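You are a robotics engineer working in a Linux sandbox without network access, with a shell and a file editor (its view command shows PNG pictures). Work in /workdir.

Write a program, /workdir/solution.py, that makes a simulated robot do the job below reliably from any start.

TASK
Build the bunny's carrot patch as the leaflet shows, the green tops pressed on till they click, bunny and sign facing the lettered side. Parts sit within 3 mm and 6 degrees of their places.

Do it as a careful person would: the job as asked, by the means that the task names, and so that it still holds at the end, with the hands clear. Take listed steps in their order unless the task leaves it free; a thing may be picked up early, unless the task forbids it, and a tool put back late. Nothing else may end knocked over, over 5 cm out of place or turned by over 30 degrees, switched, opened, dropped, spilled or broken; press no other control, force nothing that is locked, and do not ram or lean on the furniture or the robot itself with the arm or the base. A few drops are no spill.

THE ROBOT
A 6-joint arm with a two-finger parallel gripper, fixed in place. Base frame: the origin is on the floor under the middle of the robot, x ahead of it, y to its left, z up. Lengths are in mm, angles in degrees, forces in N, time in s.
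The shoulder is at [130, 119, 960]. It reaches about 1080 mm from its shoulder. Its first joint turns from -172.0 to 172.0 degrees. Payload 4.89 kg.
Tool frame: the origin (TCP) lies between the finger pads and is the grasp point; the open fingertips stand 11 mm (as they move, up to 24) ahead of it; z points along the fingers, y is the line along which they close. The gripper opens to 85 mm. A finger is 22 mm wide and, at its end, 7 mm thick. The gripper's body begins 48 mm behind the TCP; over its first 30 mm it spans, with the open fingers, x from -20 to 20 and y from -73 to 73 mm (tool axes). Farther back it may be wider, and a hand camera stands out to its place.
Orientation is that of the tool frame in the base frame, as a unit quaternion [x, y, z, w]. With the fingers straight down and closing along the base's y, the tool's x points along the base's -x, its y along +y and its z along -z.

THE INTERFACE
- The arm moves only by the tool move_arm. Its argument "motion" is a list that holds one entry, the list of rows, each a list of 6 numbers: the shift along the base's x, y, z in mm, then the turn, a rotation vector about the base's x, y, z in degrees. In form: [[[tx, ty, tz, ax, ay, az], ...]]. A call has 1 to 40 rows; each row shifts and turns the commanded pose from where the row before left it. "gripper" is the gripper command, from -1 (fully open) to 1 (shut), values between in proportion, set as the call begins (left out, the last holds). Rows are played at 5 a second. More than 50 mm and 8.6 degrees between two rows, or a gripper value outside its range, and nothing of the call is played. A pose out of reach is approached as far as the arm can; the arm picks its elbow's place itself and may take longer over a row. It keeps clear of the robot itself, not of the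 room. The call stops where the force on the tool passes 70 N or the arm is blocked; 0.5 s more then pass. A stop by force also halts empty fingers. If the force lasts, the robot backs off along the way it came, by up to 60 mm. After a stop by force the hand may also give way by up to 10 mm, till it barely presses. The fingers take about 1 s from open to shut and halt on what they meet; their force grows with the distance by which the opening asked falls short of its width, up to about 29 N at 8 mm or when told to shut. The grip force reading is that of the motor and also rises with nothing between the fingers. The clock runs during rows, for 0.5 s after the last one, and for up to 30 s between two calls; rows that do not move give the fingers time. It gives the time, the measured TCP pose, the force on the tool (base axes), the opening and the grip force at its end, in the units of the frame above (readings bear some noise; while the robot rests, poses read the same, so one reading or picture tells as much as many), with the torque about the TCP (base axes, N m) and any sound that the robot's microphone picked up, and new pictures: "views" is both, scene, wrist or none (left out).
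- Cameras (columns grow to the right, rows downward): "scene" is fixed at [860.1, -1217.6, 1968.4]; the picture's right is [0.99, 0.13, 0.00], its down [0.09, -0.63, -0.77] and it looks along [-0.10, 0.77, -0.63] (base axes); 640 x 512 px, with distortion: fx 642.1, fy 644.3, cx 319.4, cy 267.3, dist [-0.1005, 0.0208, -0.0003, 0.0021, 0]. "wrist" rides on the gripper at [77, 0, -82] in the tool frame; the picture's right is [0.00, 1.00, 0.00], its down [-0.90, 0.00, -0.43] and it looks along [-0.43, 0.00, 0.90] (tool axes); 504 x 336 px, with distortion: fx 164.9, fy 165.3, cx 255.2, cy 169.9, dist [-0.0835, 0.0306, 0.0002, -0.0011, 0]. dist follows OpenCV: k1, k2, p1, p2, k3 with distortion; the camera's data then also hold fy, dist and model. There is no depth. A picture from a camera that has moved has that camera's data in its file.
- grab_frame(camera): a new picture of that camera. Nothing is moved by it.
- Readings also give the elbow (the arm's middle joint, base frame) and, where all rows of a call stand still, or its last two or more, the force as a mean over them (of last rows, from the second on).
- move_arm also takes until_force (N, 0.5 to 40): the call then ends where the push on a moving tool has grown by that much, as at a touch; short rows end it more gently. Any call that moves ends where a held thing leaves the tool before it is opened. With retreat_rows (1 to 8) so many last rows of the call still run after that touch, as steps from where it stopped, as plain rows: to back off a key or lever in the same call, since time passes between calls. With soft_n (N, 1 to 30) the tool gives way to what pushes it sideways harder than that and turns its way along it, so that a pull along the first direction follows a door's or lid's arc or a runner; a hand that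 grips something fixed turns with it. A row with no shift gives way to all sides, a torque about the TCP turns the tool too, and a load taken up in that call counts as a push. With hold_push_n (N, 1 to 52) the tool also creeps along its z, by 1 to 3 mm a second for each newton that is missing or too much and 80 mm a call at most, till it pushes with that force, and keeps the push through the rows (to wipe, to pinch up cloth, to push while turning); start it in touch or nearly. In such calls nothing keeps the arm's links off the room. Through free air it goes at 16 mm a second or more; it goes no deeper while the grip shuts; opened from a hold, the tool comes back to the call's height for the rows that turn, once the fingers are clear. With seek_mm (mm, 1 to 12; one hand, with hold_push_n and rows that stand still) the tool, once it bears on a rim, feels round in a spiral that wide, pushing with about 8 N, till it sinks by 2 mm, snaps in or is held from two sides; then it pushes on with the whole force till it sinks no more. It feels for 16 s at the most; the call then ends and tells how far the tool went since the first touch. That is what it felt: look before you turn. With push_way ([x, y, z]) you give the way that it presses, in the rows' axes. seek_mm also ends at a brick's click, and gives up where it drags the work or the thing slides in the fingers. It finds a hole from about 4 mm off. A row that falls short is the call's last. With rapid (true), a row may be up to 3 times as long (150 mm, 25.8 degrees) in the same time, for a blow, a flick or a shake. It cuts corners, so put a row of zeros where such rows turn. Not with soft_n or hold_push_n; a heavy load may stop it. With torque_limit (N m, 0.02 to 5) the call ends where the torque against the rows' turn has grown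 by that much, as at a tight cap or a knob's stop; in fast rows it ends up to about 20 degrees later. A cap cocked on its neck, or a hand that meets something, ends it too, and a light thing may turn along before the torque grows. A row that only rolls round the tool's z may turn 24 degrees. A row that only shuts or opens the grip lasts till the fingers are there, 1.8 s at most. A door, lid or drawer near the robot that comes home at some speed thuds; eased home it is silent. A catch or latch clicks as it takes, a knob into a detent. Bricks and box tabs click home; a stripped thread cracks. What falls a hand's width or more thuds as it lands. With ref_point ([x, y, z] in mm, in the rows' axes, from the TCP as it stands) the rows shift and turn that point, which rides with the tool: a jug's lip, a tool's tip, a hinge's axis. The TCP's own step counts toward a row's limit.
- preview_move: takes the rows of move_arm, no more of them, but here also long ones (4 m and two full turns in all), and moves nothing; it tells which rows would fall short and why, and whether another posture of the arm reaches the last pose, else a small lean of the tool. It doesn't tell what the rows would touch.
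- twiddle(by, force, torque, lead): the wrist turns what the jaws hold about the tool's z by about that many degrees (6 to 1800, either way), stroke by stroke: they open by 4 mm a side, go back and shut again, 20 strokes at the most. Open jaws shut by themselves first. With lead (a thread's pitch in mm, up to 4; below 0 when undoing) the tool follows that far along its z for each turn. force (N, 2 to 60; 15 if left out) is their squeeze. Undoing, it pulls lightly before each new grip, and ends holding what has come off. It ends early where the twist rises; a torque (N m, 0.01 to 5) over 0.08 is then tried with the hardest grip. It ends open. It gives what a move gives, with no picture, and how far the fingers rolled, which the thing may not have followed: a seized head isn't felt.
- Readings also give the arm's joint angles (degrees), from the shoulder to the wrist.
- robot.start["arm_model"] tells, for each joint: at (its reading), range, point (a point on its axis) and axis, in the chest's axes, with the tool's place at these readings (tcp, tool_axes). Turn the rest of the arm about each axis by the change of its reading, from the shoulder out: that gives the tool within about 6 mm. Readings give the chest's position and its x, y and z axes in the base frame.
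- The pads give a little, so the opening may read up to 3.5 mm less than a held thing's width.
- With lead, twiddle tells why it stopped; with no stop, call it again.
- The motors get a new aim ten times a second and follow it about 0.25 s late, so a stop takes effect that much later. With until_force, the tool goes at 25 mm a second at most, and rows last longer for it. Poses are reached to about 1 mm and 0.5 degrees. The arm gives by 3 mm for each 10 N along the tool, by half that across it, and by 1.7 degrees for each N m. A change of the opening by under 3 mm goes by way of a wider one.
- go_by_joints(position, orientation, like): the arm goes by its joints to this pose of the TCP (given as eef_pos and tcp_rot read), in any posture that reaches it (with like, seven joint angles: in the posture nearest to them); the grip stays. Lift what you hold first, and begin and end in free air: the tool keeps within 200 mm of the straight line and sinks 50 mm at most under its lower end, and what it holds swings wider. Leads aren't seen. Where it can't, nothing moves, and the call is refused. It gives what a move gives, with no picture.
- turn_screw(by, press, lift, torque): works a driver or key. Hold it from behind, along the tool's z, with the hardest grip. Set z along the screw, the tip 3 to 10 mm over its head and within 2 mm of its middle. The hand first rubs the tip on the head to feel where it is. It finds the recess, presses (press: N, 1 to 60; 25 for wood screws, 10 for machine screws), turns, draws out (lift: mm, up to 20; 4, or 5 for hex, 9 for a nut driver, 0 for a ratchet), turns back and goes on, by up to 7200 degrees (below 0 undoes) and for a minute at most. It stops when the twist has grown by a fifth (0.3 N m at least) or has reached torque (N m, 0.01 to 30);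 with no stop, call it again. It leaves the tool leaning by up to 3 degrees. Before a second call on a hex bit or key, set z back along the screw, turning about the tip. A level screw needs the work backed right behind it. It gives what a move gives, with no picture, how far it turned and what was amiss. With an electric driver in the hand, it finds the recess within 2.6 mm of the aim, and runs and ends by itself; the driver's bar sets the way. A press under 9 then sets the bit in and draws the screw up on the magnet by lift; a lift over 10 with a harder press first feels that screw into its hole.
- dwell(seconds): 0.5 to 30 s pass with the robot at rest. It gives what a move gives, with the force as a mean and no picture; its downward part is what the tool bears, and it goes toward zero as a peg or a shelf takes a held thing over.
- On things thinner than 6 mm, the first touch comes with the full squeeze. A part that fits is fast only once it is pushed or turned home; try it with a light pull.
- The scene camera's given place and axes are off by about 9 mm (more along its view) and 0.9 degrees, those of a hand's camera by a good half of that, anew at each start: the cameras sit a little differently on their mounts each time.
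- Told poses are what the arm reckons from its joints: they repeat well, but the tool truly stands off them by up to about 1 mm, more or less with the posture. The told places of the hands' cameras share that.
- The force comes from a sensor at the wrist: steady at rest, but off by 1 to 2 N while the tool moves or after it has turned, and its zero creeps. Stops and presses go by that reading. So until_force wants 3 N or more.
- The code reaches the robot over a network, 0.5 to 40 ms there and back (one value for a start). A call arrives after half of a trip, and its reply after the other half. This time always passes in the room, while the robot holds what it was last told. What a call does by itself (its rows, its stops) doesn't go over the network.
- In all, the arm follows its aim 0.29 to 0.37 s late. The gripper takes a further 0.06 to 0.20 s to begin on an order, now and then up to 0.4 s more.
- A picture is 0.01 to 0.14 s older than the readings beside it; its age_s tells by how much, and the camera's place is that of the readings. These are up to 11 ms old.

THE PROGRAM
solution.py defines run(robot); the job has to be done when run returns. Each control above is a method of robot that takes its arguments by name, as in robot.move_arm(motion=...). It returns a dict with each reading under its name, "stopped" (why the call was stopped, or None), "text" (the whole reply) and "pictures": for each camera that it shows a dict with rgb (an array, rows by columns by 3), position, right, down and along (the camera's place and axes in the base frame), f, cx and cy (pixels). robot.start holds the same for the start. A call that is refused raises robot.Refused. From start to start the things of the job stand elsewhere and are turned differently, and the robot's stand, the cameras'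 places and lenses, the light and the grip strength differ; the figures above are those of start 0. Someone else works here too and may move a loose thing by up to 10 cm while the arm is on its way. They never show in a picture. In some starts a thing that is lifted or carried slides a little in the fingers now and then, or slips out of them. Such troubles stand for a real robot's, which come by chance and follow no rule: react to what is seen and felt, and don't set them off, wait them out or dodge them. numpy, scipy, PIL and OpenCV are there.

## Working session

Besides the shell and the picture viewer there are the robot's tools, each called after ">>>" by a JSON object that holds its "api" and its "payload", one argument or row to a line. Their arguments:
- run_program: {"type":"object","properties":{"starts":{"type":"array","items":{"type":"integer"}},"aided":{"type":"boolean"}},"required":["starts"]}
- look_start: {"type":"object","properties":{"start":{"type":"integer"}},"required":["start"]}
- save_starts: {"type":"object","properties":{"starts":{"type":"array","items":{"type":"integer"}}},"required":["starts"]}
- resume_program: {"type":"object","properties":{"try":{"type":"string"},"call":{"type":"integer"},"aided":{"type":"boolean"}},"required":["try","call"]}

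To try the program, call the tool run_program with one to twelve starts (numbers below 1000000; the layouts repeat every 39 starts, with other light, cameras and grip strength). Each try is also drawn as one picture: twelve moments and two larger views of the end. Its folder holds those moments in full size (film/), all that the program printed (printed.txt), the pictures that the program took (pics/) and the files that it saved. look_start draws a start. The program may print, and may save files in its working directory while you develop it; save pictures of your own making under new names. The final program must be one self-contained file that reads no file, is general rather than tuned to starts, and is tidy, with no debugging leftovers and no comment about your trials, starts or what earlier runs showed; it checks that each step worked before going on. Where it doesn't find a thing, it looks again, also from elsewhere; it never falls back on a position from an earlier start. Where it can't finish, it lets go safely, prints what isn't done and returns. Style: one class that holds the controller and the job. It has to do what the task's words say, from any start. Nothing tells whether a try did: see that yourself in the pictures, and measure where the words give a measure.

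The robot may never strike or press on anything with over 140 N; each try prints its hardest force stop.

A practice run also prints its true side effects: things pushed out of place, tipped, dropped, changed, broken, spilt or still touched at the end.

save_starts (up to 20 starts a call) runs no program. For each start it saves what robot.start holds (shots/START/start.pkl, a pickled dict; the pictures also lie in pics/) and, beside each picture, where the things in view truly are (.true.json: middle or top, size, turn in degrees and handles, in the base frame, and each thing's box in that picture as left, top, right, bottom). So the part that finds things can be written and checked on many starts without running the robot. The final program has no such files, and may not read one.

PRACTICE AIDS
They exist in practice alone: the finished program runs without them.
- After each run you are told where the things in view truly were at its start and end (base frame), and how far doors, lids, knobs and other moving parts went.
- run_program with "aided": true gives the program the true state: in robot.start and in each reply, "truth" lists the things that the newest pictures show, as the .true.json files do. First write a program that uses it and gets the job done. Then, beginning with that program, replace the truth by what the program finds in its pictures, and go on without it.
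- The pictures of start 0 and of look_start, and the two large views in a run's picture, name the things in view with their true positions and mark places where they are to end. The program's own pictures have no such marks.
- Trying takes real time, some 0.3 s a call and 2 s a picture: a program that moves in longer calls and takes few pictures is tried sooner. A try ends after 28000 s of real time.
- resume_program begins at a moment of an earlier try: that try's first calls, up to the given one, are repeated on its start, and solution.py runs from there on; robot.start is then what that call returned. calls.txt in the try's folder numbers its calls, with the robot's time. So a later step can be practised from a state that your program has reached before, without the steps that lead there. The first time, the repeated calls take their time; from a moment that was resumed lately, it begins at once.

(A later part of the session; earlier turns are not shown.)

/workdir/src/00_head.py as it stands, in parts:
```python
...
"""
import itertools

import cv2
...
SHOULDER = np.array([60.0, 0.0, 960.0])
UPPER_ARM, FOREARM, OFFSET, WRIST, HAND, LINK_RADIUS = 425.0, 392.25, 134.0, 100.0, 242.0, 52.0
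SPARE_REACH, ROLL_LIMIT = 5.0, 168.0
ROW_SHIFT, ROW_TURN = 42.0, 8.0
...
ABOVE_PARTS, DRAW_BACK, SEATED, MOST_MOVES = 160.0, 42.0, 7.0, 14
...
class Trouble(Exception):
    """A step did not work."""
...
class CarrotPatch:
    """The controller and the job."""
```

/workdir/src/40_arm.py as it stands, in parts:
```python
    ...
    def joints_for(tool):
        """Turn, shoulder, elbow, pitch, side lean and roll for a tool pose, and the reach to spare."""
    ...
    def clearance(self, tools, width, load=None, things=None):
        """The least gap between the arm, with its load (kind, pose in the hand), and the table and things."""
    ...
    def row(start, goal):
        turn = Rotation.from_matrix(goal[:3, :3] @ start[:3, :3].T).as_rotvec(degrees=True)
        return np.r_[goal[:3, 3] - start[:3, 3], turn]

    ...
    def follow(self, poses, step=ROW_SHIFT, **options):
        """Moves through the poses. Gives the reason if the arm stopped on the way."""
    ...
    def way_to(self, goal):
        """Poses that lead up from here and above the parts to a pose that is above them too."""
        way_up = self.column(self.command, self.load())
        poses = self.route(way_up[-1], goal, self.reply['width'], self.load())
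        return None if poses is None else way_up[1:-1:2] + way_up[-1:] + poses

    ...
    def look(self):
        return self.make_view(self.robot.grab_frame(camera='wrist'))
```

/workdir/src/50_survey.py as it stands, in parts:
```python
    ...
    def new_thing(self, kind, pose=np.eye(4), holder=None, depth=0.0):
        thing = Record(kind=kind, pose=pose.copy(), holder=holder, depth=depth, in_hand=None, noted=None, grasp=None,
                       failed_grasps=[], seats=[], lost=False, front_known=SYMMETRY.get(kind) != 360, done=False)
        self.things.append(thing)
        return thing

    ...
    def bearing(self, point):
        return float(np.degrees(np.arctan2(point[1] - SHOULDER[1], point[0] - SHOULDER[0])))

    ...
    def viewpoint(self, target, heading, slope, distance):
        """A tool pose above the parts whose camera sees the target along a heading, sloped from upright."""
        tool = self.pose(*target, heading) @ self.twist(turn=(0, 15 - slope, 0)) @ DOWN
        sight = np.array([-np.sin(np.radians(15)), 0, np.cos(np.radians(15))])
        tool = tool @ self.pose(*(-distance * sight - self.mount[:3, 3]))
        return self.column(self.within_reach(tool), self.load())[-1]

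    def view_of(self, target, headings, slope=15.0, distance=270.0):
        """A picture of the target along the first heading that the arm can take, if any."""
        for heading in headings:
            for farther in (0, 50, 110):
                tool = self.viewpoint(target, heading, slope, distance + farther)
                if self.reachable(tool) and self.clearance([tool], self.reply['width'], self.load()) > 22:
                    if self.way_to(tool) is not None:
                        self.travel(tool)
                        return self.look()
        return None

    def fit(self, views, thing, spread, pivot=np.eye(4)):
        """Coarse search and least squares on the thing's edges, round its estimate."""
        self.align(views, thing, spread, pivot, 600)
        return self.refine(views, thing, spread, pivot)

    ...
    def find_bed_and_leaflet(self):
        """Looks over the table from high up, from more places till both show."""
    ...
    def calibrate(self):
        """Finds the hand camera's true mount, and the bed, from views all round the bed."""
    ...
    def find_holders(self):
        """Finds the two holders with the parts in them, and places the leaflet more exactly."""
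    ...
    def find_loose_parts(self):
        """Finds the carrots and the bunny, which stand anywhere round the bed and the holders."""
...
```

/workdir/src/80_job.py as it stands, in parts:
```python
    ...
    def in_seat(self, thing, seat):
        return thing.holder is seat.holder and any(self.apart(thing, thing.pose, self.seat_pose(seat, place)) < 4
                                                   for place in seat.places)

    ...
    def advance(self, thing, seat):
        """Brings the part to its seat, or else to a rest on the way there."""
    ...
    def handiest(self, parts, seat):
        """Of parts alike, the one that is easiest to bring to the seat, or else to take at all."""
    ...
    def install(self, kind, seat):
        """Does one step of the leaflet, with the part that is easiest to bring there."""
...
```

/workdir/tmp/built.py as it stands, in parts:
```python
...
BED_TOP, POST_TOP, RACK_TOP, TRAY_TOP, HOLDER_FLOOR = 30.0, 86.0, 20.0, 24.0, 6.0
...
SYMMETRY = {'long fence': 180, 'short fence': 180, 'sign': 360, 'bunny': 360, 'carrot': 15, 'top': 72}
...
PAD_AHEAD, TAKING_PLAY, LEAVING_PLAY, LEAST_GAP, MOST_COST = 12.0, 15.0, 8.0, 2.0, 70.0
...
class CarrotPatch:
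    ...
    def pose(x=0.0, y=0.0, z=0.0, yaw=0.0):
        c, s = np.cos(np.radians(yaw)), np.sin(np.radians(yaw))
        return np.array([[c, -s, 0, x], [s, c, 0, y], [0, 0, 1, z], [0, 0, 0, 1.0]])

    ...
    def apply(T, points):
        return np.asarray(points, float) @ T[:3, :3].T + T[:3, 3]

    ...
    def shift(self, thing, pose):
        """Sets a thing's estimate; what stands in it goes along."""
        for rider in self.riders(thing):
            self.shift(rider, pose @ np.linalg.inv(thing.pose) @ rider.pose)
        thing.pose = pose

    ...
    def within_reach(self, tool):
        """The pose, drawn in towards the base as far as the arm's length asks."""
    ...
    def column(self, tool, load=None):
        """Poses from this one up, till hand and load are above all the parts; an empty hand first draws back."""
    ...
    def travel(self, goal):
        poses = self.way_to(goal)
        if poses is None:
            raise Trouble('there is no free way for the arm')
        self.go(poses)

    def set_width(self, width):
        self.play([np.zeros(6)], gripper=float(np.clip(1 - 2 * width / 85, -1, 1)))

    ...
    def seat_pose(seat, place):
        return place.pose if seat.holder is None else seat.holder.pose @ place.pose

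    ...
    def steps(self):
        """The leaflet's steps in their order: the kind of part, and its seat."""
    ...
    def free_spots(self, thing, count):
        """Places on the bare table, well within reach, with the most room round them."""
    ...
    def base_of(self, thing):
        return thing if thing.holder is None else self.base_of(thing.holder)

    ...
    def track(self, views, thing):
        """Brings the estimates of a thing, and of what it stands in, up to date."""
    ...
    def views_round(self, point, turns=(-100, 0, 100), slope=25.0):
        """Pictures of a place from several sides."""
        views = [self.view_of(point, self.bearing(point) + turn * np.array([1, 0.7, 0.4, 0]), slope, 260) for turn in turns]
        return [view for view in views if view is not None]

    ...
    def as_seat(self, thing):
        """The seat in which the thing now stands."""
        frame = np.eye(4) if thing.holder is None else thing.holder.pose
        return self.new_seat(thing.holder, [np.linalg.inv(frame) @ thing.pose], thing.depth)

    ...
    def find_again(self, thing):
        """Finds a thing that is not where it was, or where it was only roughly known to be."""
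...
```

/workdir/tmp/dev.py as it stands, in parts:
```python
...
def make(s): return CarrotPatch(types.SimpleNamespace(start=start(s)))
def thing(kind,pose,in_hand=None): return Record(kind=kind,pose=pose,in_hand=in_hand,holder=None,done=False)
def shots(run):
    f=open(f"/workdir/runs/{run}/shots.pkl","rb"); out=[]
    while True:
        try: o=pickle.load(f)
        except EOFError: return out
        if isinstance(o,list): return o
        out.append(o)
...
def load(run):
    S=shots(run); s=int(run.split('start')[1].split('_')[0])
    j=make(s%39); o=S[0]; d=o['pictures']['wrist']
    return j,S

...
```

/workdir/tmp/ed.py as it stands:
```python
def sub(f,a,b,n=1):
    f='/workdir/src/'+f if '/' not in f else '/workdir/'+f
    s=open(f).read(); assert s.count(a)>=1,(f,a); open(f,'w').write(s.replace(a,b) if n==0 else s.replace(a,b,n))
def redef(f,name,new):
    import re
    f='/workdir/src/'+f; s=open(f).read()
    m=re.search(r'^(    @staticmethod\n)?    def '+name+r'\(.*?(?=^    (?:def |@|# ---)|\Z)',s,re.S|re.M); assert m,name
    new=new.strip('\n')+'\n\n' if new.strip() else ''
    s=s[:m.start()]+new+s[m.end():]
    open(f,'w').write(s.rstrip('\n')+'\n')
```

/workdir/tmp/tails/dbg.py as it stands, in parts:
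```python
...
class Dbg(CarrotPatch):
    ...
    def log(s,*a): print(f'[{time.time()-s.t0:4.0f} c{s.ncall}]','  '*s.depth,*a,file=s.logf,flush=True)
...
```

```bash
cd /workdir; cat src/75_lost.py src/80_job.py
```

```text
    # ------------------------------------------------------------------ finding what fell or was moved

    def views_round(self, point, turns=(-100, 0, 100), slope=25.0):
        """Pictures of a place from several sides."""
        views = [self.view_of(point, self.bearing(point) + turn * np.array([1, 0.7, 0.4, 0]), slope, 260) for turn in turns]
        return [view for view in views if view is not None]

    @staticmethod
    def map_cells(points):
        return (points[..., 1::-1] + (1400, 200)) / 2

    def relief(self, thing):
        """A map of how high the other things stand on the table."""
        heights = np.zeros((900, 1400), np.float32)
        bodies = [self.apply(other.pose, body.corners) for other in self.others(thing, self.leaflet)
                  for body in self.shapes[other.kind].solids]
        for corners in sorted(bodies, key=lambda body: body[:, 2].max()):
            outline = cv2.convexHull(self.map_cells(corners).round().astype(np.int32))
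            cv2.fillConvexPoly(heights, outline, corners[:, 2].max() - self.table)
        return heights

    def landed(self, thing, poses, heights):
        """The poses, each raised or lowered till the part touches what lies beneath it."""
        edges, poses = self.shapes[thing.kind].edges, poses.copy()
        points = edges[::len(edges) // 150 + 1, :3] @ poses[:, :3, :3].transpose(0, 2, 1) + poses[:, None, :3, 3]
        ground = self.table + self.sample(heights, self.map_cells(points), cv2.INTER_NEAREST)
        poses[:, 2, 3] += np.max(ground - points[..., 2], 1)
        return poses

    def fallen_poses(self, views, thing, centre, radius, count=6):
        """The likeliest poses, by colour, of a part that stands, lies or leans anywhere within a circle."""
        probes = [probe for probe in self.shapes[thing.kind].probes if probe[0] != 'table']
        screens = [other for other in self.things if other is not thing and other.kind not in HOLDERS]
        masks, heights = [self.open_area(view, screens) for view in views], self.relief(thing)
        colour, _, local = probes[0]
        offsets = np.arange(-radius, radius + 1, 7.0)
        cells = self.grid(offsets + centre[0], offsets + centre[1], self.table + np.array([8, 32, 58]))
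        cells = cells[self.gaps(cells, 0, [self.leaflet]) > 3]
        seen = self.colour_at(views, masks, colour, cells, 3)
        cells = cells[self.random.choice(len(cells), 60000, p=seen ** 3 / np.sum(seen ** 3))]
        stances = np.array(self.stances(thing.kind))
        poses = stances[self.random.integers(1, len(stances), len(cells)) * (self.random.random(len(cells)) > 0.15)]
        tips = self.random.normal(size=(len(cells), 3)) * (1, 1, 0) * self.random.choice((0, 0, 12, 30), (len(cells), 1))
        yaws = self.random.uniform(0, 360, (len(cells), 1)) * (0, 0, 1)
        turns = Rotation.from_rotvec(yaws, degrees=True) * Rotation.from_rotvec(tips, degrees=True)
        poses[:, :3, :3] = turns.as_matrix() @ poses[:, :3, :3]
        poses[:, :3, 3] = cells - poses[:, :3, :3] @ local[0]
        poses = self.landed(thing, poses, heights)
        found = []
        for pose in self.distinct(poses, self.colour_score(views, masks, probes, poses), local, 4 * count, 15):
            for scale in (1.0, 1.0, 0.7, 0.5, 0.3):
                tries = self.landed(thing, self.scatter(pose, scale * np.array([5, 5, 0, 6, 6, 6]), 150, local[0]), heights)
                scores = self.colour_score(views, masks, probes, tries)
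                pose = tries[np.argmax(scores)]
            found.append((scores.max(), pose))
        scores, poses = map(np.array, zip(*found))
        return self.distinct(poses[scores > 0.3], scores[scores > 0.3], local, count, 8)

    @staticmethod
    def distinct(poses, scores, local, count, gap):
        """The best of the poses that differ, at the given points of the part, by so much."""
        points = local @ poses[:, :3, :3].transpose(0, 2, 1) + poses[:, None, :3, 3]
        chosen, scores = [], scores.copy()
        while len(chosen) < count and np.any(scores > 0):
            best = np.argmax(scores)
            chosen.append(poses[best])
            scores[np.linalg.norm(points - points[best], axis=2).max(1) < gap] = 0
        return chosen

    def leeway(self, thing, shift):
        """The spread of a free fit about the part's middle that moves its edges by about so much."""
        half = self.shapes[thing.kind].high * (1, 1, 0.5)
        levers = np.sqrt(half @ half - half ** 2)
        return np.r_[shift, shift, shift, np.degrees(shift / levers) * (1, 1, thing.kind != 'carrot')]

    def best_fit(self, views, thing, poses, shift):
        """Fits the part freely from each of the poses, keeps the best, and gives its merit."""
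        pivot, spread = self.middle(thing), self.leeway(thing, shift)
        probes = [probe for probe in self.shapes[thing.kind].probes if probe[0] != 'table']
        screens = [other for other in self.things if other is not thing and other.kind not in HOLDERS]
        masks, fits = {id(view): self.open_area(view, screens) for view in views}, [(0.0, thing.pose)]
        for thing.pose in poses:
            near, last = self.nearest(views, thing, 4), 0.0
            for _ in range(5):
                self.align(near, thing, spread, pivot, 1000)
                fit = self.refine(near, thing, spread, pivot)
                colour = self.colour_score(near, [masks[id(view)] for view in near], probes, thing.pose[None])[0]
                fits.append((fit.support * colour ** 0.3 * fit.amount / (fit.amount + 10), thing.pose))
                if fits[-1][0] < last + 0.01:
                    break
                last = fits[-1][0]
        merit, thing.pose = max(fits, key=lambda entry: entry[0])
        return merit

    def look_alikes(self, thing):
        """The part's pose, and others that show nearly the same: turned end for end, or off by a picket."""
        middle = self.middle(thing)
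        poses = [thing.pose, thing.pose @ middle @ self.twist(turn=(0, 180, 0)) @ np.linalg.inv(middle)]
        if 'fence' in thing.kind:
            poses += [pose @ self.pose(x) for pose in poses for x in (-19, 19)]
        if thing.kind == 'top':
            poses += [pose @ self.pose(yaw=yaw) for pose in poses for yaw in (-24, 24)]
        return poses

    def settle(self, views, thing):
        """Makes the estimate of a part exact if it is in one of its seats, or rests flat on the ground."""
        thing.holder, thing.depth, middle = None, 0.0, self.middle(thing)[:3, 3]
        for seat in thing.seats:
            pose = self.seat_pose(seat, seat.places[0])
            turned = [pose @ self.pose(yaw=yaw) for yaw in range(0, 360, 5 if thing.kind in ROUND else 180)]
            if seat.holder is not None and self.tilt_of(pose) < 5 and \
                    np.linalg.norm(self.apply(pose, middle) - self.apply(thing.pose, middle)) < 4 and \
                    min(self.apart(thing, other, thing.pose) for other in turned) < 10:
                thing.pose, thing.holder, thing.depth = pose, seat.holder, seat.depth
                return
        thing.front_known = SYMMETRY[thing.kind] != 360
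        up = max((stance[2, :3] for stance in self.stances(thing.kind)), key=lambda axis: axis @ thing.pose[2, :3])
        turn = np.degrees(np.cross(thing.pose[:3, :3] @ up, (0, 0, 1)))
        free, pivot = thing.pose, self.level_frame(thing)
        flat = free @ pivot @ self.twist(turn=turn) @ np.linalg.inv(pivot)
        points = self.apply(flat, self.shapes[thing.kind].edges[:, :3])
        misses = self.table + np.array([0, RACK_TOP, TRAY_TOP, BED_TOP]) - points[:, 2].min()
        under = self.sample(self.relief(thing), self.map_cells(self.apply(flat, [middle])), cv2.INTER_NEAREST)[0]
        flat = self.pose(z=misses[0] + under) @ flat
        if abs(misses[0] + under) < 4 and np.linalg.norm(turn) < 2 * self.leeway(thing, 4)[3:5].max():
            loose = self.refine(views, thing, self.leeway(thing, 1), self.middle(thing))
            free, thing.pose = thing.pose, flat
            spin = 0 if thing.kind == 'carrot' and self.tilt_of(flat) < 5 else 3
            if self.refine(views, thing, (2, 2, 0, 0, 0, spin), self.level_frame(thing)).support < loose.support - 0.06:
                thing.pose = free

    def as_seat(self, thing):
        """The seat in which the thing now stands."""
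        frame = np.eye(4) if thing.holder is None else thing.holder.pose
        return self.new_seat(thing.holder, [np.linalg.inv(frame) @ thing.pose], thing.depth)

    def search(self, thing):
        """Looks for a part round its last place, and then farther and farther off."""
        thing.seats = thing.seats[-2:] + [self.as_seat(thing)]
        last, riders = thing.pose, [(rider, self.as_seat(rider)) for rider in self.riders(thing)]
        centre = np.r_[self.apply(last, self.middle(thing)[:3, 3])[:2], self.table + 30]
        hints = [self.pose(z=rise) @ self.seat_pose(seat, seat.places[0]) for seat in thing.seats
                 for rise in np.arange(0, max(seat.depth - 10, 1), 12)]
        views = self.views_round(centre)
        for radius in (220, 450, 800):
            if self.best_fit(views, thing, hints + self.fallen_poses(views, thing, centre, radius), 4) > 0.15:
                self.best_fit(views, thing, self.look_alikes(thing), 4)
                close = self.views_round((thing.pose @ self.middle(thing))[:3, 3], (-140, -50, 50, 140), 20)
                views += close
                if self.best_fit(close, thing, self.look_alikes(thing), 3) > 0.3:
                    self.settle(close, thing)
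                    for rider, seat in riders:
                        rider.pose = self.seat_pose(seat, seat.places[0])
                    return
            thing.pose = last
            for turn in range(0, 360, 60) if radius < 800 else ():
                spot = self.apply(self.pose(*centre, turn), (0.9 * radius, 0, 0))
                if 330 < np.linalg.norm(spot[:2] - SHOULDER[:2]) < 1150 and abs(self.bearing(spot)) < 95:
                    views += self.views_round(spot, (0,), 15)
        raise Trouble(f'the {thing.kind} is not to be found')

    def find_again(self, thing):
        """Finds a thing that is not where it was, or where it was only roughly known to be."""
        before = thing.pose
        if thing.kind in HOLDERS:
            views = self.views_round(before[:3, 3], (-120, -40, 40, 120))
            screens = [other for other in self.things if self.base_of(other) is not thing]
            if not self.locate(views, thing, before[:3, 3], 140, self.yaw_of(before) + np.arange(-84, 85, 12), screens):
                raise Trouble(f'the {thing.kind} is not to be found')
        else:
            self.search(thing)
        thing.lost = False
        if self.apart(thing, before, thing.pose) < 3 and thing.kind in HOLDERS + ('carrot',):
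            self.excused.append(thing)

    # ------------------------------------------------------------------ taking and setting parts

    def way_down(self, goal):
        """The poses of the goal's column that lie below the tool, downwards."""
        poses = self.column(goal, self.load())
        return [step for step in poses[:0:-1][1::2] if step[2, 3] < self.command[2, 3] - 5] + poses[:1]

    def take(self, thing, grasp):
        """Grips the part."""
        self.travel(self.column(thing.pose @ grasp.tool)[-1])
        self.set_width(grasp.opening)
        view = self.look()
        self.track([view], thing)
        self.watch(view)
        self.go([step for step in self.column(thing.pose @ grasp.tool)[:4:-1][1::2]] +
                [thing.pose @ grasp.tool @ self.pose(z=-DRAW_BACK)])
        self.track([self.look()], thing)
        goal = thing.pose @ grasp.tool
        thing.failed_grasps.append(grasp.tool)
        if self.follow([goal @ self.pose(z=-DRAW_BACK), goal], 5, until_force=6) and self.apart(thing, self.tool(), goal) > 3:
            raise Missing(thing)
        self.set_width(0)
        if abs(self.reply['width'] - grasp.width) > 3.5:
            self.set_width(grasp.opening)
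            raise Missing(thing)
        thing.failed_grasps.pop()
        miss = self.untwist(np.linalg.inv(self.tool()) @ goal)
        thing.seats, thing.grasp = [self.as_seat(thing)], grasp
        thing.in_hand = self.twist(miss[:3] * (1, 0, 1), miss[3:] * (0, 1, 0)) @ grasp.in_hand
        self.held, thing.holder = thing, None
        self.note_held(self.look())

    def aim(self, seat, place, rise=0.0):
        """The tool pose that has the held part so far above its place."""
        return self.pose(z=rise) @ self.seat_pose(seat, place) @ np.linalg.inv(self.held.in_hand)

    def sight(self, seat):
        """Looks at the seat and at the held part. Gives the picture, and whether the part has moved in the fingers."""
        view = self.look()
        moved = self.track_held(view)
        if seat.holder is not None:
            self.track([view], seat.holder)
        return view, moved

    def hover(self, seat, place):
        """Brings the held part just above a place on the seat that the hand can reach, and gives that place."""
        thing, height = self.held, 0 if place is None else 2
        for _ in range(8):
            if place is not None:
                alike = Record(**{**vars(seat), 'places': [other for other in seat.places if other.pose is place.pose]})
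                place, cost = self.best_place(thing, thing.in_hand, thing.grasp, alike)
            if place is None or cost >= MOST_COST:
                (place, cost), height = self.best_place(thing, thing.in_hand, thing.grasp, seat), 0
            if cost >= MOST_COST or height == 3:
                return place if cost < MOST_COST else None
            if height == 0:
                self.travel(self.column(self.aim(seat, place), self.load())[-1])
            elif height == 1 and self.follow(self.way_down(self.aim(seat, place, seat.depth + 18)), until_force=8):
                height = 0
                continue
            view, moved = self.sight(seat)
            if height == 0:
                self.watch(view)
            height = 3 if height else int(not moved)
        return None

    def lower(self, seat, place, offset):
        """Lowers the held part till it touches. Gives whether it did, and the height then left above its place."""
        def down(*stages):
            poses, last = [], self.command[2, 3] - self.aim(seat, place)[2, 3]
            for rise, step in stages:
                rise = max(rise, place.short or rise)
                if rise < last - 0.1:
                    heights = np.linspace(last, rise, int(np.ceil((last - rise) / step)) + 1)[1:]
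                    poses += [self.pose(*offset) @ self.aim(seat, place, height) for height in heights]
                    last = rise
            return self.follow(poses, until_force=4) is not None

        entering, rest = (seat.depth - 7, 1.8), ((5, 4), (-12, 1.8))
        touched = down(entering, *rest) if seat.depth < 30 else down(entering) or down(*rest)
        return touched, self.tool()[2, 3] - self.aim(seat, place)[2, 3]

    def set_down(self, seat):
        """Carries the held part to the seat, lowers it till it stands there, and lets go. Tells whether it did."""
        thing, place = self.held, None
        snaps = thing.kind == 'top' and seat.holder is not None
        for offset in OFFSETS:
            place = self.hover(seat, place)
            if place is None:
                return False
            chosen = self.new_seat(seat.holder, [place.pose], seat.depth)
            thing.seats = thing.seats[:1] + [chosen] * (not snaps)
            offset = (self.upright(self.command) @ np.r_[offset, 0])[:2]
            self.go([self.pose(*offset) @ self.aim(seat, place, seat.depth + 5)])
            self.clicked = False
            touched, height = self.lower(seat, place, offset)
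            if snaps:
                home = self.clicked or (height < seat.depth - 4 and self.press_on())
            else:
                home = height < place.short + 3 if place.short else touched and height < SEATED
            if home:
                self.release(chosen)
                return True
            self.go([self.pose(z=seat.depth + 18 - height) @ self.command], 10)
        thing.failed_grasps.append(thing.grasp.tool)
        return False

    def press_on(self):
        """Presses the held top on till it clicks, and tells whether it has."""
        for force in (8, 14, 24):
            if not self.clicked:
                self.follow([self.pose(z=-12) @ self.command], 1, until_force=force)
        return self.clicked

    def release(self, seat):
        thing = self.held
        thing.pose, thing.holder, thing.depth = self.seat_pose(seat, seat.places[0]), seat.holder, seat.depth
        self.held = thing.in_hand = None
        self.set_width(thing.grasp.width + LEAVING_PLAY)
        self.go([self.command @ self.pose(z=-DRAW_BACK)], 10)

    def check_seated(self, thing):
        """Checks that the part just let go is seen in its place."""
        view, seat = self.look(), self.as_seat(thing)
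        self.track([view], thing)
        thing.pose = self.seat_pose(seat, seat.places[0])

    def in_seat(self, thing, seat):
        return thing.holder is seat.holder and any(self.apart(thing, thing.pose, self.seat_pose(seat, place)) < 4
                                                   for place in seat.places)

    # ------------------------------------------------------------------ the job

    def advance(self, thing, seat):
        """Brings the part to its seat, or else to a rest on the way there."""
        if self.held is None and not thing.front_known:
            self.find_front(thing)
        for target in itertools.chain([seat], self.rests(thing, seat)):
            if self.held is None:
                grasp = self.plan(thing, target)[0]
                if grasp is None:
                    continue
                self.take(thing, grasp)
            if self.set_down(target):
                thing.lost = target is not seat
                return None if thing.lost else self.check_seated(thing)
        thing.lost = self.held is None
        raise Trouble(f'there is no way to bring the {thing.kind} to its place')

    def handiest(self, parts, seat):
        """Of parts alike, the one that is easiest to bring to the seat, or else to take at all."""
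        def bother(part):
            cost = self.plan(part, seat)[1]
            if cost < MOST_COST:
                return cost
            return cost + min(self.take_cost(part, part.pose, grasp) for grasp in self.grasps(part, part.pose))

        return min(parts, key=bother) if len(parts) > 1 else parts[0]

    def install(self, kind, seat):
        """Does one step of the leaflet, with the part that is easiest to bring there."""
        parts = [thing for thing in self.things if thing.kind == kind and not thing.done]
        self.excused, troubles = [], []
        for _ in range(MOST_MOVES):
            try:
                for lost in [other for other in self.things if other.lost]:
                    self.find_again(lost)
                for thing in parts:
                    if self.in_seat(thing, seat):
                        thing.done = True
                        return
                self.advance(self.held or self.handiest(parts, seat), seat)
            except Missing as trouble:
                trouble.thing.lost = True
            except Trouble as trouble:
                troubles.append(trouble)
                if len(troubles) > 2:
                    raise
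        raise Trouble(f'the {kind} could not be set in its place')

    def build(self):
        self.find_bed_and_leaflet()
        self.calibrate()
        self.find_holders()
        self.find_loose_parts()
        for kind, seat in self.steps():
            self.install(kind, seat)
```

```bash
cd /workdir; cat tmp/mk.sh tmp/tails/dbg.py tmp/tails/stats.py tmp/tails/full.py tmp/lg.py tmp/ed.py tmp/dev.py; ls runs
```

```text
#!/bin/bash
# usage: mk.sh [tail]  -> builds solution.py (tail = dbg.py + tails/<tail>.py); without: the final program
cd /workdir; cat src/*.py > solution.py
if [ -n "$1" ]; then cat tmp/tails/dbg.py tmp/tails/$1.py >> solution.py; else cat tmp/tails/final.py >> solution.py; fi
python3 -m py_compile solution.py && wc -l solution.py

import pickle,time,traceback
KIND={'garden bed':'bed','short picket fence':'short fence','long picket fence':'long fence','wooden carrot':'carrot','wooden bunny':'bunny','carrot sign':'sign','carrot top':'top','parts holder':'tray','fence holder':'rack','leaflet':'leaflet'}
np.set_printoptions(precision=2,suppress=True,linewidth=200)
class Dbg(CarrotPatch):
    def __init__(s,robot):
        s.logf=open('log.txt','w'); s.nshot=0; s.truth={}; s.ncall=0; s.t0=time.time(); s.shotf=open('shots.pkl','wb'); s.depth=0
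        super().__init__(robot)
    def log(s,*a): print(f'[{time.time()-s.t0:4.0f} c{s.ncall}]','  '*s.depth,*a,file=s.logf,flush=True)
    def state(s):
        ix={id(t):k for k,t in enumerate(s.things)}
        return dict(mount=s.mount.copy(),table=s.table,green=s.green,things=[{**t.__dict__,'pose':t.pose.copy(),'holder':ix.get(id(t.holder)),'seats':[],'grasp':t.grasp and dict(vars(t.grasp)),'failed_grasps':list(t.failed_grasps)} for t in s.things])
    def look(s):
        o=s.robot.grab_frame(camera='wrist'); s.ncall+=1
        if 'truth' in o: s.truth=o['truth']
        pickle.dump({**s.reply,**o,'state':s.state(),'call':s.ncall},s.shotf); s.shotf.flush()
        v=s.make_view(o); v.n=s.nshot; s.nshot+=1; s.log('shot',v.n); return v
    def play(s,rows,**k):
        t0=s.command; s.ncall+=1
        try: r=super().play(rows,**k)
        except Missing as e: s.log('DROP',e.thing.kind,s.reply['eef_pos'],s.reply['stopped'],len(rows),k,'t',s.reply['clock']); raise
        o=s.reply
        g=t0.copy()
        for w in rows: g[:3,3]+=w[:3]; g[:3,:3]=s.twist(turn=w[3:])[:3,:3]@g[:3,:3]
        err=s.row(g,s.tool())
        extra={a:b for a,b in o.items() if a not in('stopped','text','clock','eef_pos','tcp_rot','wrist_force','wrist_torque','width','grip_force','joint angles','elbow','chest position','chest axes','pictures','truth','mean force') and not a.startswith(('joints allow','stopped in row'))}
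        s.log('move',f"t{o['clock']:.0f}",len(rows),k or '','->',o['eef_pos'],'err',err.round(1),'F',o['wrist_force'],'T',o['wrist_torque'],'w',o['width'],o['grip_force'],r or '',extra or ''); return r
    def vs_truth(s,t,pose=None):
        pose=t.pose if pose is None else pose
        c=s.apply(pose,(0,0,s.shapes[t.kind].high[2]/2)); T=[x for x in s.truth if KIND.get(x['name'])==t.kind]
        if not T: return ''
        x=min(T,key=lambda x:np.linalg.norm(np.array(x['centre'])-c))
        return f"vs {(c-x['centre']).round(1)} yaw {s.wrap(s.yaw_of(pose)-x['yaw']):.1f} tilt {np.degrees(np.arccos(np.clip(pose[2,2],-1,1))):.1f}/{x['tilt']}"
    def fit(s,views,t,*a,**k):
        before=(t.pose if t.in_hand is None else t.in_hand).copy()
        r=super().fit(views,t,*a,**k); after=t.pose if t.in_hand is None else t.in_hand
        s.log('fit',t.kind,'(held)'*(t.in_hand is not None),[getattr(v,'n',-1) for v in views],f'sup {r.support:.2f} amt {r.amount:.0f} d',s.untwist(np.linalg.inv(before)@after).round(1),'e',r.error.round(1),s.vs_truth(t,s.pose_in(views[0],t))); return r
    def refit(s,views,t,*a,**k):
        if t.in_hand is not None: s.sups=[]; r=super().refit(views,t,*a,**k); s.log('hfit',*s.sups); return r
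        before=t.pose.copy(); s.sups=[]; r=super().refit(views,t,*a,**k)
        s.log('fit',t.kind,[getattr(v,'n',-1) for v in views],'sup',*s.sups,f'amt {r.amount:.0f} d',s.untwist(np.linalg.inv(before)@t.pose).round(1),s.vs_truth(t)); return r
    sups=[]
    def track_held(s,view):
        t=s.held; b=t.in_hand.copy(); tr=s.vs_truth(t,view.tool@b); r=super().track_held(view)
        s.log('held',t.kind,view.n,'MOVED'*int(r),'d',s.untwist(np.linalg.inv(b)@t.in_hand).round(1),'before',tr,'after',s.vs_truth(t,view.tool@t.in_hand)); return r
    def refine(s,views,t,spread,*a,**k):
        r=super().refine(views,t,spread,*a,**k)
        s.sups=s.sups+[f'{r.support:.2f}']
        if k.get('reaches')==(3,1.5): s.log('watch',t.kind,f'{r.support:.2f} {r.amount:.0f}')
        return r
    def plan(s,t,seat):
        g,c=super().plan(t,seat); s.log('plan',t.kind,t.pose[:2,3].round(),'->',getattr(seat.holder,'kind','table'),f'{c:.0f}','' if g is None else (g.width,g.tool[:3,3].round(),round(np.degrees(np.arccos(min(1,-(t.pose@g.tool)[2,2])))))); return g,c
    def lower(s,seat,place,offset):
        r=super().lower(seat,place,offset); s.log('lower',s.held.kind,offset.round(1),'short',place.short,r[0],f'{r[1]:.1f}'); return r
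    def search(s,t):
        s.nsearch=getattr(s,'nsearch',0)+1; s.log('SEARCH',t.kind,'first shot',s.nshot)
        super().search(t); z=s.apply(t.pose,s.shapes[t.kind].edges[:,:3])[:,2]
        s.log('FOUND',t.kind,getattr(t.holder,'kind',None),t.pose[:2,3].round(),f'z {z.min():.0f}-{z.max():.0f}',s.vs_truth(t))
def traced(name):
    f=getattr(CarrotPatch,name)
    def g(s,*a,**k):
        s.log('>',name,*[getattr(x,'kind',x) for x in a if hasattr(x,'kind') or isinstance(x,str)]); s.depth+=1
        try:
            r=f(s,*a,**k)
            if isinstance(r,(bool,str,float,np.bool_)): s.log('=',round(r,2) if isinstance(r,float) else r)
            return r
        except Trouble as e:
            if not hasattr(e,'told'): e.told=1; s.log('! TROUBLE',e)
            raise
        finally: s.depth-=1
    setattr(Dbg,name,g)
for name in 'find_bed_and_leaflet calibrate find_holders find_loose_parts locate install take set_down find_again check_seated find_front front_shown press_on release check_all best_fit drag'.split():
    if hasattr(CarrotPatch,name): traced(name)
def run(robot):
    j=Dbg(robot); res=''
    try:
        j.find_bed_and_leaflet(); j.calibrate(); j.find_holders(); j.find_loose_parts()
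        for kind,seat in j.steps():
            j.nsearch=0
            try: j.install(kind,seat); res+=str(j.nsearch) if j.nsearch else '+'
            except Trouble as e:
                res+='-'
                if j.held is not None: break
                for t in list(j.things):
                    if t.lost: j.forget(t)
            except (ValueError,IndexError): j.log(traceback.format_exc()); res+='E'
    except Exception: j.log(traceback.format_exc()); print('EXC',traceback.format_exc()[-120:])
    print(res); j.look()
def run(robot):
    j=Dbg(robot)
    try: j.build()
    except Exception: j.log(traceback.format_exc()); print('EXC',traceback.format_exc()[-200:])
    j.look()
import sys,re
# usage: lg.py run [from_call to_call] [regex]
run=sys.argv[1]; a=int(sys.argv[2]) if len(sys.argv)>2 else 0; b=int(sys.argv[3]) if len(sys.argv)>3 else 10**6; pat=sys.argv[4] if len(sys.argv)>4 else '.'
c=0
for l in open(f'/workdir/runs/{run}/log.txt'):
    m=re.match(r'\[\s*(\d+) c(\d+)\]\s*(.*)',l)
    if m: c=int(m[2]); l=m[3]
    if a<=c<=b and re.search(pat,l) and not l.startswith('shot'):
        l=re.sub(r'\s+',' ',l).replace('[ ','[').replace(' ]',']').replace("{'until_force': ",'{uf').replace('-0. ','0 ').replace('0. ','0 ').replace('-0.]','0]').replace('0.]','0]')
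        l=re.sub(r" T \[[^\]]*\]",'',l) if 'T' not in sys.argv[5:] else l
        l=re.sub(r" e \[[^\]]*\]",'',l) if 'e' not in sys.argv[5:] else l
        l=re.sub(r"stopped in row (\d+): the force on the tool changed.*?(\{|$)",r'TOUCH\1 \2',l)
        l=re.sub(r"'gripper': (-?\d\.\d\d)\d*",r'g\1',l)
        l=re.sub(r"\{.stopped in row.*","",l); print(f"c{c}",l[:200])
def sub(f,a,b,n=1):
    f='/workdir/src/'+f if '/' not in f else '/workdir/'+f
    s=open(f).read(); assert s.count(a)>=1,(f,a); open(f,'w').write(s.replace(a,b) if n==0 else s.replace(a,b,n))
def redef(f,name,new):
    import re
    f='/workdir/src/'+f; s=open(f).read()
    m=re.search(r'^(    @staticmethod\n)?    def '+name+r'\(.*?(?=^    (?:def |@|# ---)|\Z)',s,re.S|re.M); assert m,name
    new=new.strip('\n')+'\n\n' if new.strip() else ''
    s=s[:m.start()]+new+s[m.end():]
    open(f,'w').write(s.rstrip('\n')+'\n')
import sys,glob,pickle,types,numpy as np,cv2
sys.path.insert(0,'/workdir/tmp')
from truth import *
np.set_printoptions(precision=2,suppress=True,linewidth=170)
src=''.join(open(f).read() for f in sorted(glob.glob('/workdir/src/*.py')))
open('/workdir/tmp/built.py','w').write(src)
import built as M
from built import *
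def make(s): return CarrotPatch(types.SimpleNamespace(start=start(s)))
def thing(kind,pose,in_hand=None): return Record(kind=kind,pose=pose,in_hand=in_hand,holder=None,done=False)
def shots(run):
    f=open(f"/workdir/runs/{run}/shots.pkl","rb"); out=[]
    while True:
        try: o=pickle.load(f)
        except EOFError: return out
        if isinstance(o,list): return o
        out.append(o)
def overlay(j,view,things,k=3,gain=1.3,hand=False,crop=None):
    im=cv2.resize(np.clip(view.rgb[...,::-1]*gain,0,255).astype(np.uint8),None,fx=k,fy=k,interpolation=cv2.INTER_CUBIC)
    allp=[]
    if hand:
        for b in j.finger_solids(view.width):
            h=b.hull
            for f,c in enumerate(h.simplices):
                for q,o in enumerate(h.neighbors[f]):
                    if h.equations[f,:3]@h.equations[o,:3]<0.999:
                        a,c2=h.points[np.delete(c,q)]
                        for u in j.project(view,j.apply(view.tool,np.linspace(a,c2,30))):
                            cv2.circle(im,(int((u[0]+.5)*k),int((u[1]+.5)*k)),0,(255,200,0),-1)
    for t in things:
        e=j.visible_edges(view,t)
        if not len(e): continue
        _,uv,n,_,_=j.edge_geometry(view,t,e); m,s=j.find_edges(view,uv,n,e[:,12:15],1.2); allp.append(uv)
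        for u,a,b in zip(uv,m,s):
            cv2.circle(im,(int((u[0]+.5)*k),int((u[1]+.5)*k)),1 if k>2 else 0,(0,255,0) if abs(a)<.7 and b>.3 else (0,0,255),-1)
    if crop:
        c=(np.vstack(allp).min(0)+np.vstack(allp).max(0))/2*k if allp else np.array(im.shape[1::-1])/2
        x0=int(np.clip(c[0]-crop[0]/2,0,im.shape[1]-crop[0])); y0=int(np.clip(c[1]-crop[1]/2,0,im.shape[0]-crop[1]))
        im=im[y0:y0+crop[1],x0:x0+crop[0]]
    return cv2.rotate(im,cv2.ROTATE_180)
def tile(ims,n,path='/workdir/tmp/a.png'):
    ims=list(ims)
    while len(ims)%n: ims.append(ims[0]*0)
    cv2.imwrite(path,np.vstack([np.hstack(ims[i:i+n]) for i in range(0,len(ims),n)]))

def restore(j,o):
    st=o['state']; j.mount=st['mount']; j.table=st['table']; j.green=st['green']; j.reply=o
    j.things=[Record(**t) for t in st['things']]
    for t in j.things:
        t.pose=t.pose.copy(); t.seats=[]
        if not hasattr(t,'failed_grasps'): t.failed_grasps=[]; t.grasp=Record(firm=t.kind not in ROUND and getattr(t,'width',0)<20,width=getattr(t,'width',0))
        elif isinstance(t.grasp,dict): t.grasp=Record(**t.grasp)
        if t.holder is not None: t.holder=j.things[t.holder]
        if t.kind in('bed','rack','tray','leaflet'): setattr(j,t.kind,t)
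    j.held=next((t for t in j.things if t.in_hand is not None),None)
def load(run):
    S=shots(run); s=int(run.split('start')[1].split('_')[0])
    j=make(s%39); o=S[0]; d=o['pictures']['wrist']
    return j,S

def view(j,o):
    j.reply=o; return j.make_view(o)
002_start1
004_start2
005_start5
006_start18
007_start0
007_start1
007_start10
007_start12
007_start17
007_start21
007_start22
007_start24
007_start31
007_start37
007_start6
007_start9
008_start10
008_start21
008_start24
008_start37
009_start19
010_start19
011_start19
012_start19
012_start8
013_start2
013_start8
014_start10
014_start13
014_start16
014_start20
014_start21
014_start3
015_start19
015_start3
```

```bash
cd /workdir; cp -r src tmp/src_015; cat > tmp/e1.py <<'EOF'
import sys; sys.path.insert(0,'/workdir/tmp')
from ed import *
sub('00_head.py',"SPARE_REACH, ROLL_LIMIT = 5.0, 168.0","SPARE_REACH, LEAST_RADIUS, ROLL_LIMIT = 5.0, 270.0, 168.0")
redef('40_arm.py','reachable','''
    def reachable(self, tool):
        (_, _, elbow, pitch, side, roll), room = self.joints_for(tool)
        near = min(np.linalg.norm((self.apply(tool, (0, 0, -back)) - SHOULDER)[:2]) for back in (0, HAND))
        return room >= SPARE_REACH and near > LEAST_RADIUS and abs(roll) < ROLL_LIMIT and abs(side) < 65 and \\
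            pitch > -55 and elbow < 160
''')
redef('50_survey.py','view_of','''
    def view_of(self, target, headings, slope=15.0, distance=270.0):
        """A picture of the target along the first heading that the arm can take, if any."""
        for heading, farther in itertools.product(headings, (0, 50, 110)):
            tool = self.viewpoint(target, heading, slope, distance + farther)
            if self.reachable(tool) and self.clearance([tool], self.reply['width'], self.load()) > 22:
                poses = self.way_to(tool)
                if poses is not None:
                    self.go(poses, slack=np.inf)
                    return self.look()
        return None
''')
redef('40_arm.py','go','''
    def go(self, poses, step=ROW_SHIFT, slack=6.0):
        if self.follow(poses, step):
            raise Trouble('the arm stopped on its way: ' + str(self.reply['stopped']))
        if np.linalg.norm(self.row(self.tool(), poses[-1])) > slack:
            raise Trouble('the arm fell short of its aim')
''')
sub('75_lost.py',"""                fits.append((fit.support * colour ** 0.3 * fit.amount / (fit.amount + 10), thing.pose))
""","""                sunk = self.table - self.apply(thing.pose, self.shapes[thing.kind].edges[:, :3])[:, 2].min()
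                fits.append((fit.support * colour ** 0.3 * fit.amount / (fit.amount + 10) * (sunk < 6), thing.pose))
""")
EOF
python3 tmp/e1.py; python3 - <<'EOF'
import sys; sys.path.insert(0,'/workdir/tmp')
from dev import *
import glob
# smallest radii used in earlier runs
j=make(0)
for run in ['014_start10','014_start13','014_start16','014_start20','014_start21','015_start3','015_start19']:
    S=shots(run); r=[]
    for o in S:
        j.reply=o; t=j.tool(); r.append([np.linalg.norm((j.apply(t,(0,0,-b))-SHOULDER)[:2]) for b in (0,HAND)])
    r=np.array(r); print(run,len(S),np.sort(r[:,0])[:4].round(),np.sort(r[:,1])[:4].round())
EOF
grep -h "meet the robot" runs/01[45]*/log.txt | cut -c1-260 | head
```

```text
014_start10 92 [469. 470. 470. 500.] [418. 419. 419. 428.]
014_start13 38 [409. 409. 409. 459.] [343. 408. 408. 409.]
014_start16 106 [388. 388. 388. 437.] [388. 388. 388. 392.]
014_start20 93 [469. 470. 470. 476.] [355. 419. 419. 419.]
014_start21 96 [470. 470. 471. 515.] [394. 419. 420. 421.]
015_start3 101 [416. 416. 416. 464.] [417. 417. 417. 420.]
015_start19 143 [199. 268. 273. 275.] [215. 225. 231. 249.]
[ 811 c191]      move t449 14  -> [191.2, 145.1, 934.1] err [  0.7   0.4   0.1   0.6   1.1 -21. ] F [0.4, 0.4, 0.1] T [-0.05, 0.07, -0.01] w 14.0 0.1  {'out of reach, approached as far as the arm can': "row 11 (row 11: the arm would meet the robot's body; shor
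```

View /workdir/start0/pics/000_scene.png

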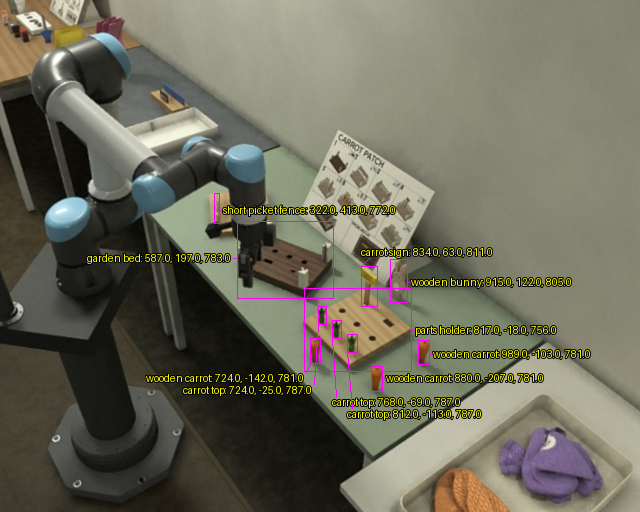

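```bash
cd /workdir; cat > tmp/e2.py <<'EOF'
import sys; sys.path.insert(0,'/workdir/tmp')
from ed import *
redef('80_job.py','build','''
    def survey(self):
        self.find_bed_and_leaflet()
        self.calibrate()
        self.find_holders()
        self.find_loose_parts()

    def inspect(self):
        """Looks at the patch from all round. A part that isn't seen in its place counts as lost and not done."""
        middle = self.apply(self.bed.pose, (0, 0, POST_TOP))
        views = self.views_round(middle, (-120, -40, 40, 120), 30)
        self.track(views, self.bed)
        for thing in [thing for thing in self.things if thing.done]:
            seat = self.as_seat(thing)
            try:
                self.track(views, thing)
                self.shift(thing, self.seat_pose(seat, seat.places[0]))
            except Missing:
                thing.lost = True

    def build(self):
        """Does the leaflet's steps, and does them anew where the last look shows a part out of its place."""
        self.survey()
        for _ in range(3):
            for thing in self.things:
                thing.done = False
            for self.step, seat in self.steps():
                self.install(self.step, seat)
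            try:
                self.inspect()
            except Missing as trouble:
                trouble.thing.lost = True
            if not any(thing.lost for thing in self.things):
                return
        raise Trouble('not all parts are seen in their places')

    def let_go(self):
        """Lays a part that is still held on a free spot of the table."""
        above = self.column(self.command, self.load())[-1]
        for spot in self.free_spots(self.held, 4):
            goal = self.pose(yaw=self.bearing(spot[:3, 3]) - self.bearing(above[:3, 3])) @ above
            goal[:2, 3] += spot[:2, 3] - (goal @ self.held.in_hand @ self.middle(self.held))[:2, 3]
            if self.reachable(goal) and self.way_to(goal) is not None:
                self.travel(goal)
                break
        self.follow([self.pose(z=self.table + 12 - self.command[2, 3]) @ self.command], 5, until_force=4)
        self.held = self.held.in_hand = None
        self.set_width(self.reply['width'] + TAKING_PLAY)

    def work(self):
        """Does the job and leaves the hand empty and clear; prints what isn't done."""
        try:
            self.build()
            print('The carrot patch is built.')
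        except Trouble as trouble:
            left = [thing.kind for thing in self.things if thing.kind in SYMMETRY and not thing.done]
            print(f'Not finished: {trouble}. Not in place:', ', '.join(left) if left else 'unknown')
        for action in (self.let_go, self.stand_clear):
            try:
                action()
            except Trouble as trouble:
                print(f'While leaving: {trouble}.')
''')
EOF
echo skip
```

```text
skip
```

```bash
cd /workdir; cat > tmp/e2.py <<'EOF'
import sys; sys.path.insert(0,'/workdir/tmp')
from ed import *
sub('50_survey.py',"front_known=SYMMETRY.get(kind) != 360, done=False)","front_known=SYMMETRY.get(kind) != 360)")
redef('80_job.py','install','''
    def unplaced(self):
        """The parts that are not built in."""
        return [thing for thing in self.things if thing.kind in SYMMETRY and self.base_of(thing) is not self.bed]

    def install(self, kind, seat):
        """Does one step of the leaflet, with the part that is easiest to bring there."""
        self.excused, troubles = [], []
        for _ in range(MOST_MOVES):
            try:
                for lost in [other for other in self.things if other.lost]:
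                    self.find_again(lost)
                if any(thing.kind == kind and self.in_seat(thing, seat) for thing in self.things):
                    return
                self.advance(self.held or self.handiest([part for part in self.unplaced() if part.kind == kind], seat), seat)
            except Missing as trouble:
                trouble.thing.lost = True
            except Trouble as trouble:
                troubles.append(trouble)
                if len(troubles) > 2:
                    raise
        raise Trouble(f'the {kind} could not be set in its place')
''')
redef('80_job.py','check_seated','''
    def check_seated(self, views, thing):
        """Checks that the part is seen in its seat."""
        seat = self.as_seat(thing)
        self.track(views, thing)
        self.shift(thing, self.seat_pose(seat, seat.places[0]))
''')
sub('80_job.py',"self.check_seated(thing)","self.check_seated([self.look()], thing)")
redef('80_job.py','build','''
    def survey(self):
        self.find_bed_and_leaflet()
        self.calibrate()
        self.find_holders()
        self.find_loose_parts()

    def inspect(self):
        """Looks at the patch from all round, and tells whether each part is seen in its place."""
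        views = self.views_round(self.apply(self.bed.pose, (0, 0, POST_TOP)), (-120, -40, 40, 120), 30)
        for thing in self.things:
            try:
                if thing.kind in SYMMETRY:
                    self.check_seated(views, thing)
            except Missing as trouble:
                trouble.thing.lost = True
        return not any(thing.lost for thing in self.things)

    def build(self):
        """Does the leaflet's steps, and goes through them again if the last look shows a part out of its place."""
        self.survey()
        for _ in range(3):
            for kind, seat in self.steps():
                self.install(kind, seat)
            if self.inspect():
                return
        raise Trouble('not all parts are seen in their places')

    def lay_down(self):
        """Lays the held part on a free spot of the table."""
        above = self.column(self.command, self.load())[-1]
        for spot in self.free_spots(self.held, 4):
            goal = self.pose(yaw=self.bearing(spot[:3, 3]) - self.bearing(above[:3, 3])) @ above
            goal[:2, 3] += spot[:2, 3] - (goal @ self.held.in_hand @ self.middle(self.held))[:2, 3]
            if self.reachable(goal) and self.way_to(goal) is not None:
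                self.travel(goal)
                break
        self.follow([self.pose(z=self.table + 12 - self.command[2, 3]) @ self.command], 5, until_force=4)
        self.held.in_hand, self.held = None, None
        self.set_width(self.reply['width'] + TAKING_PLAY)

    def withdraw(self):
        """Leaves the hand empty and well above everything."""
        if self.held is not None:
            with contextlib.suppress(Trouble):
                self.lay_down()
        with contextlib.suppress(Trouble):
            way_up = self.column(self.command)
            self.follow(way_up[1:] + [self.within_reach(self.pose(z=60) @ way_up[-1])])

    def work(self):
        try:
            self.build()
            print('The carrot patch is built.')
        except (Trouble, ValueError) as trouble:
            left = [thing.kind for thing in self.things if thing.lost or thing in self.unplaced()]
            print(f'Not done: {trouble}.', 'Not in place: ' + ', '.join(left) + '.' if left else 'Nothing is built.')
        self.withdraw()
''')
sub('00_head.py',"import itertools\n","import contextlib\nimport itertools\n")
EOF
python3 tmp/e2.py; cat > tmp/tails/final.py <<'EOF'


def run(robot):
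    CarrotPatch(robot).work()
EOF
cat > tmp/tails/stats.py <<'EOF'
class Stat(Dbg):
    res=''
    def install(s,kind,seat):
        s.nsearch=0
        try: super().install(kind,seat); s.res+=str(s.nsearch) if s.nsearch else '+'
        except Trouble: s.res+='-'; raise
        except Exception: s.log(traceback.format_exc()); s.res+='E'; raise
def run(robot):
    j=Stat(robot)
    try: j.work()
    except Exception: j.log(traceback.format_exc()); print('EXC',traceback.format_exc()[-120:])
    print(j.res); j.look()
EOF
sed -i "s/release check_all best_fit drag/release inspect best_fit drag lay_down withdraw/" tmp/tails/dbg.py; grep -n "done" src/*.py; tmp/mk.sh stats
```

```text
src/80_job.py:238:            print(f'Not done: {trouble}.', 'Not in place: ' + ', '.join(left) + '.' if left else 'Nothing is built.')
1955 solution.py
```

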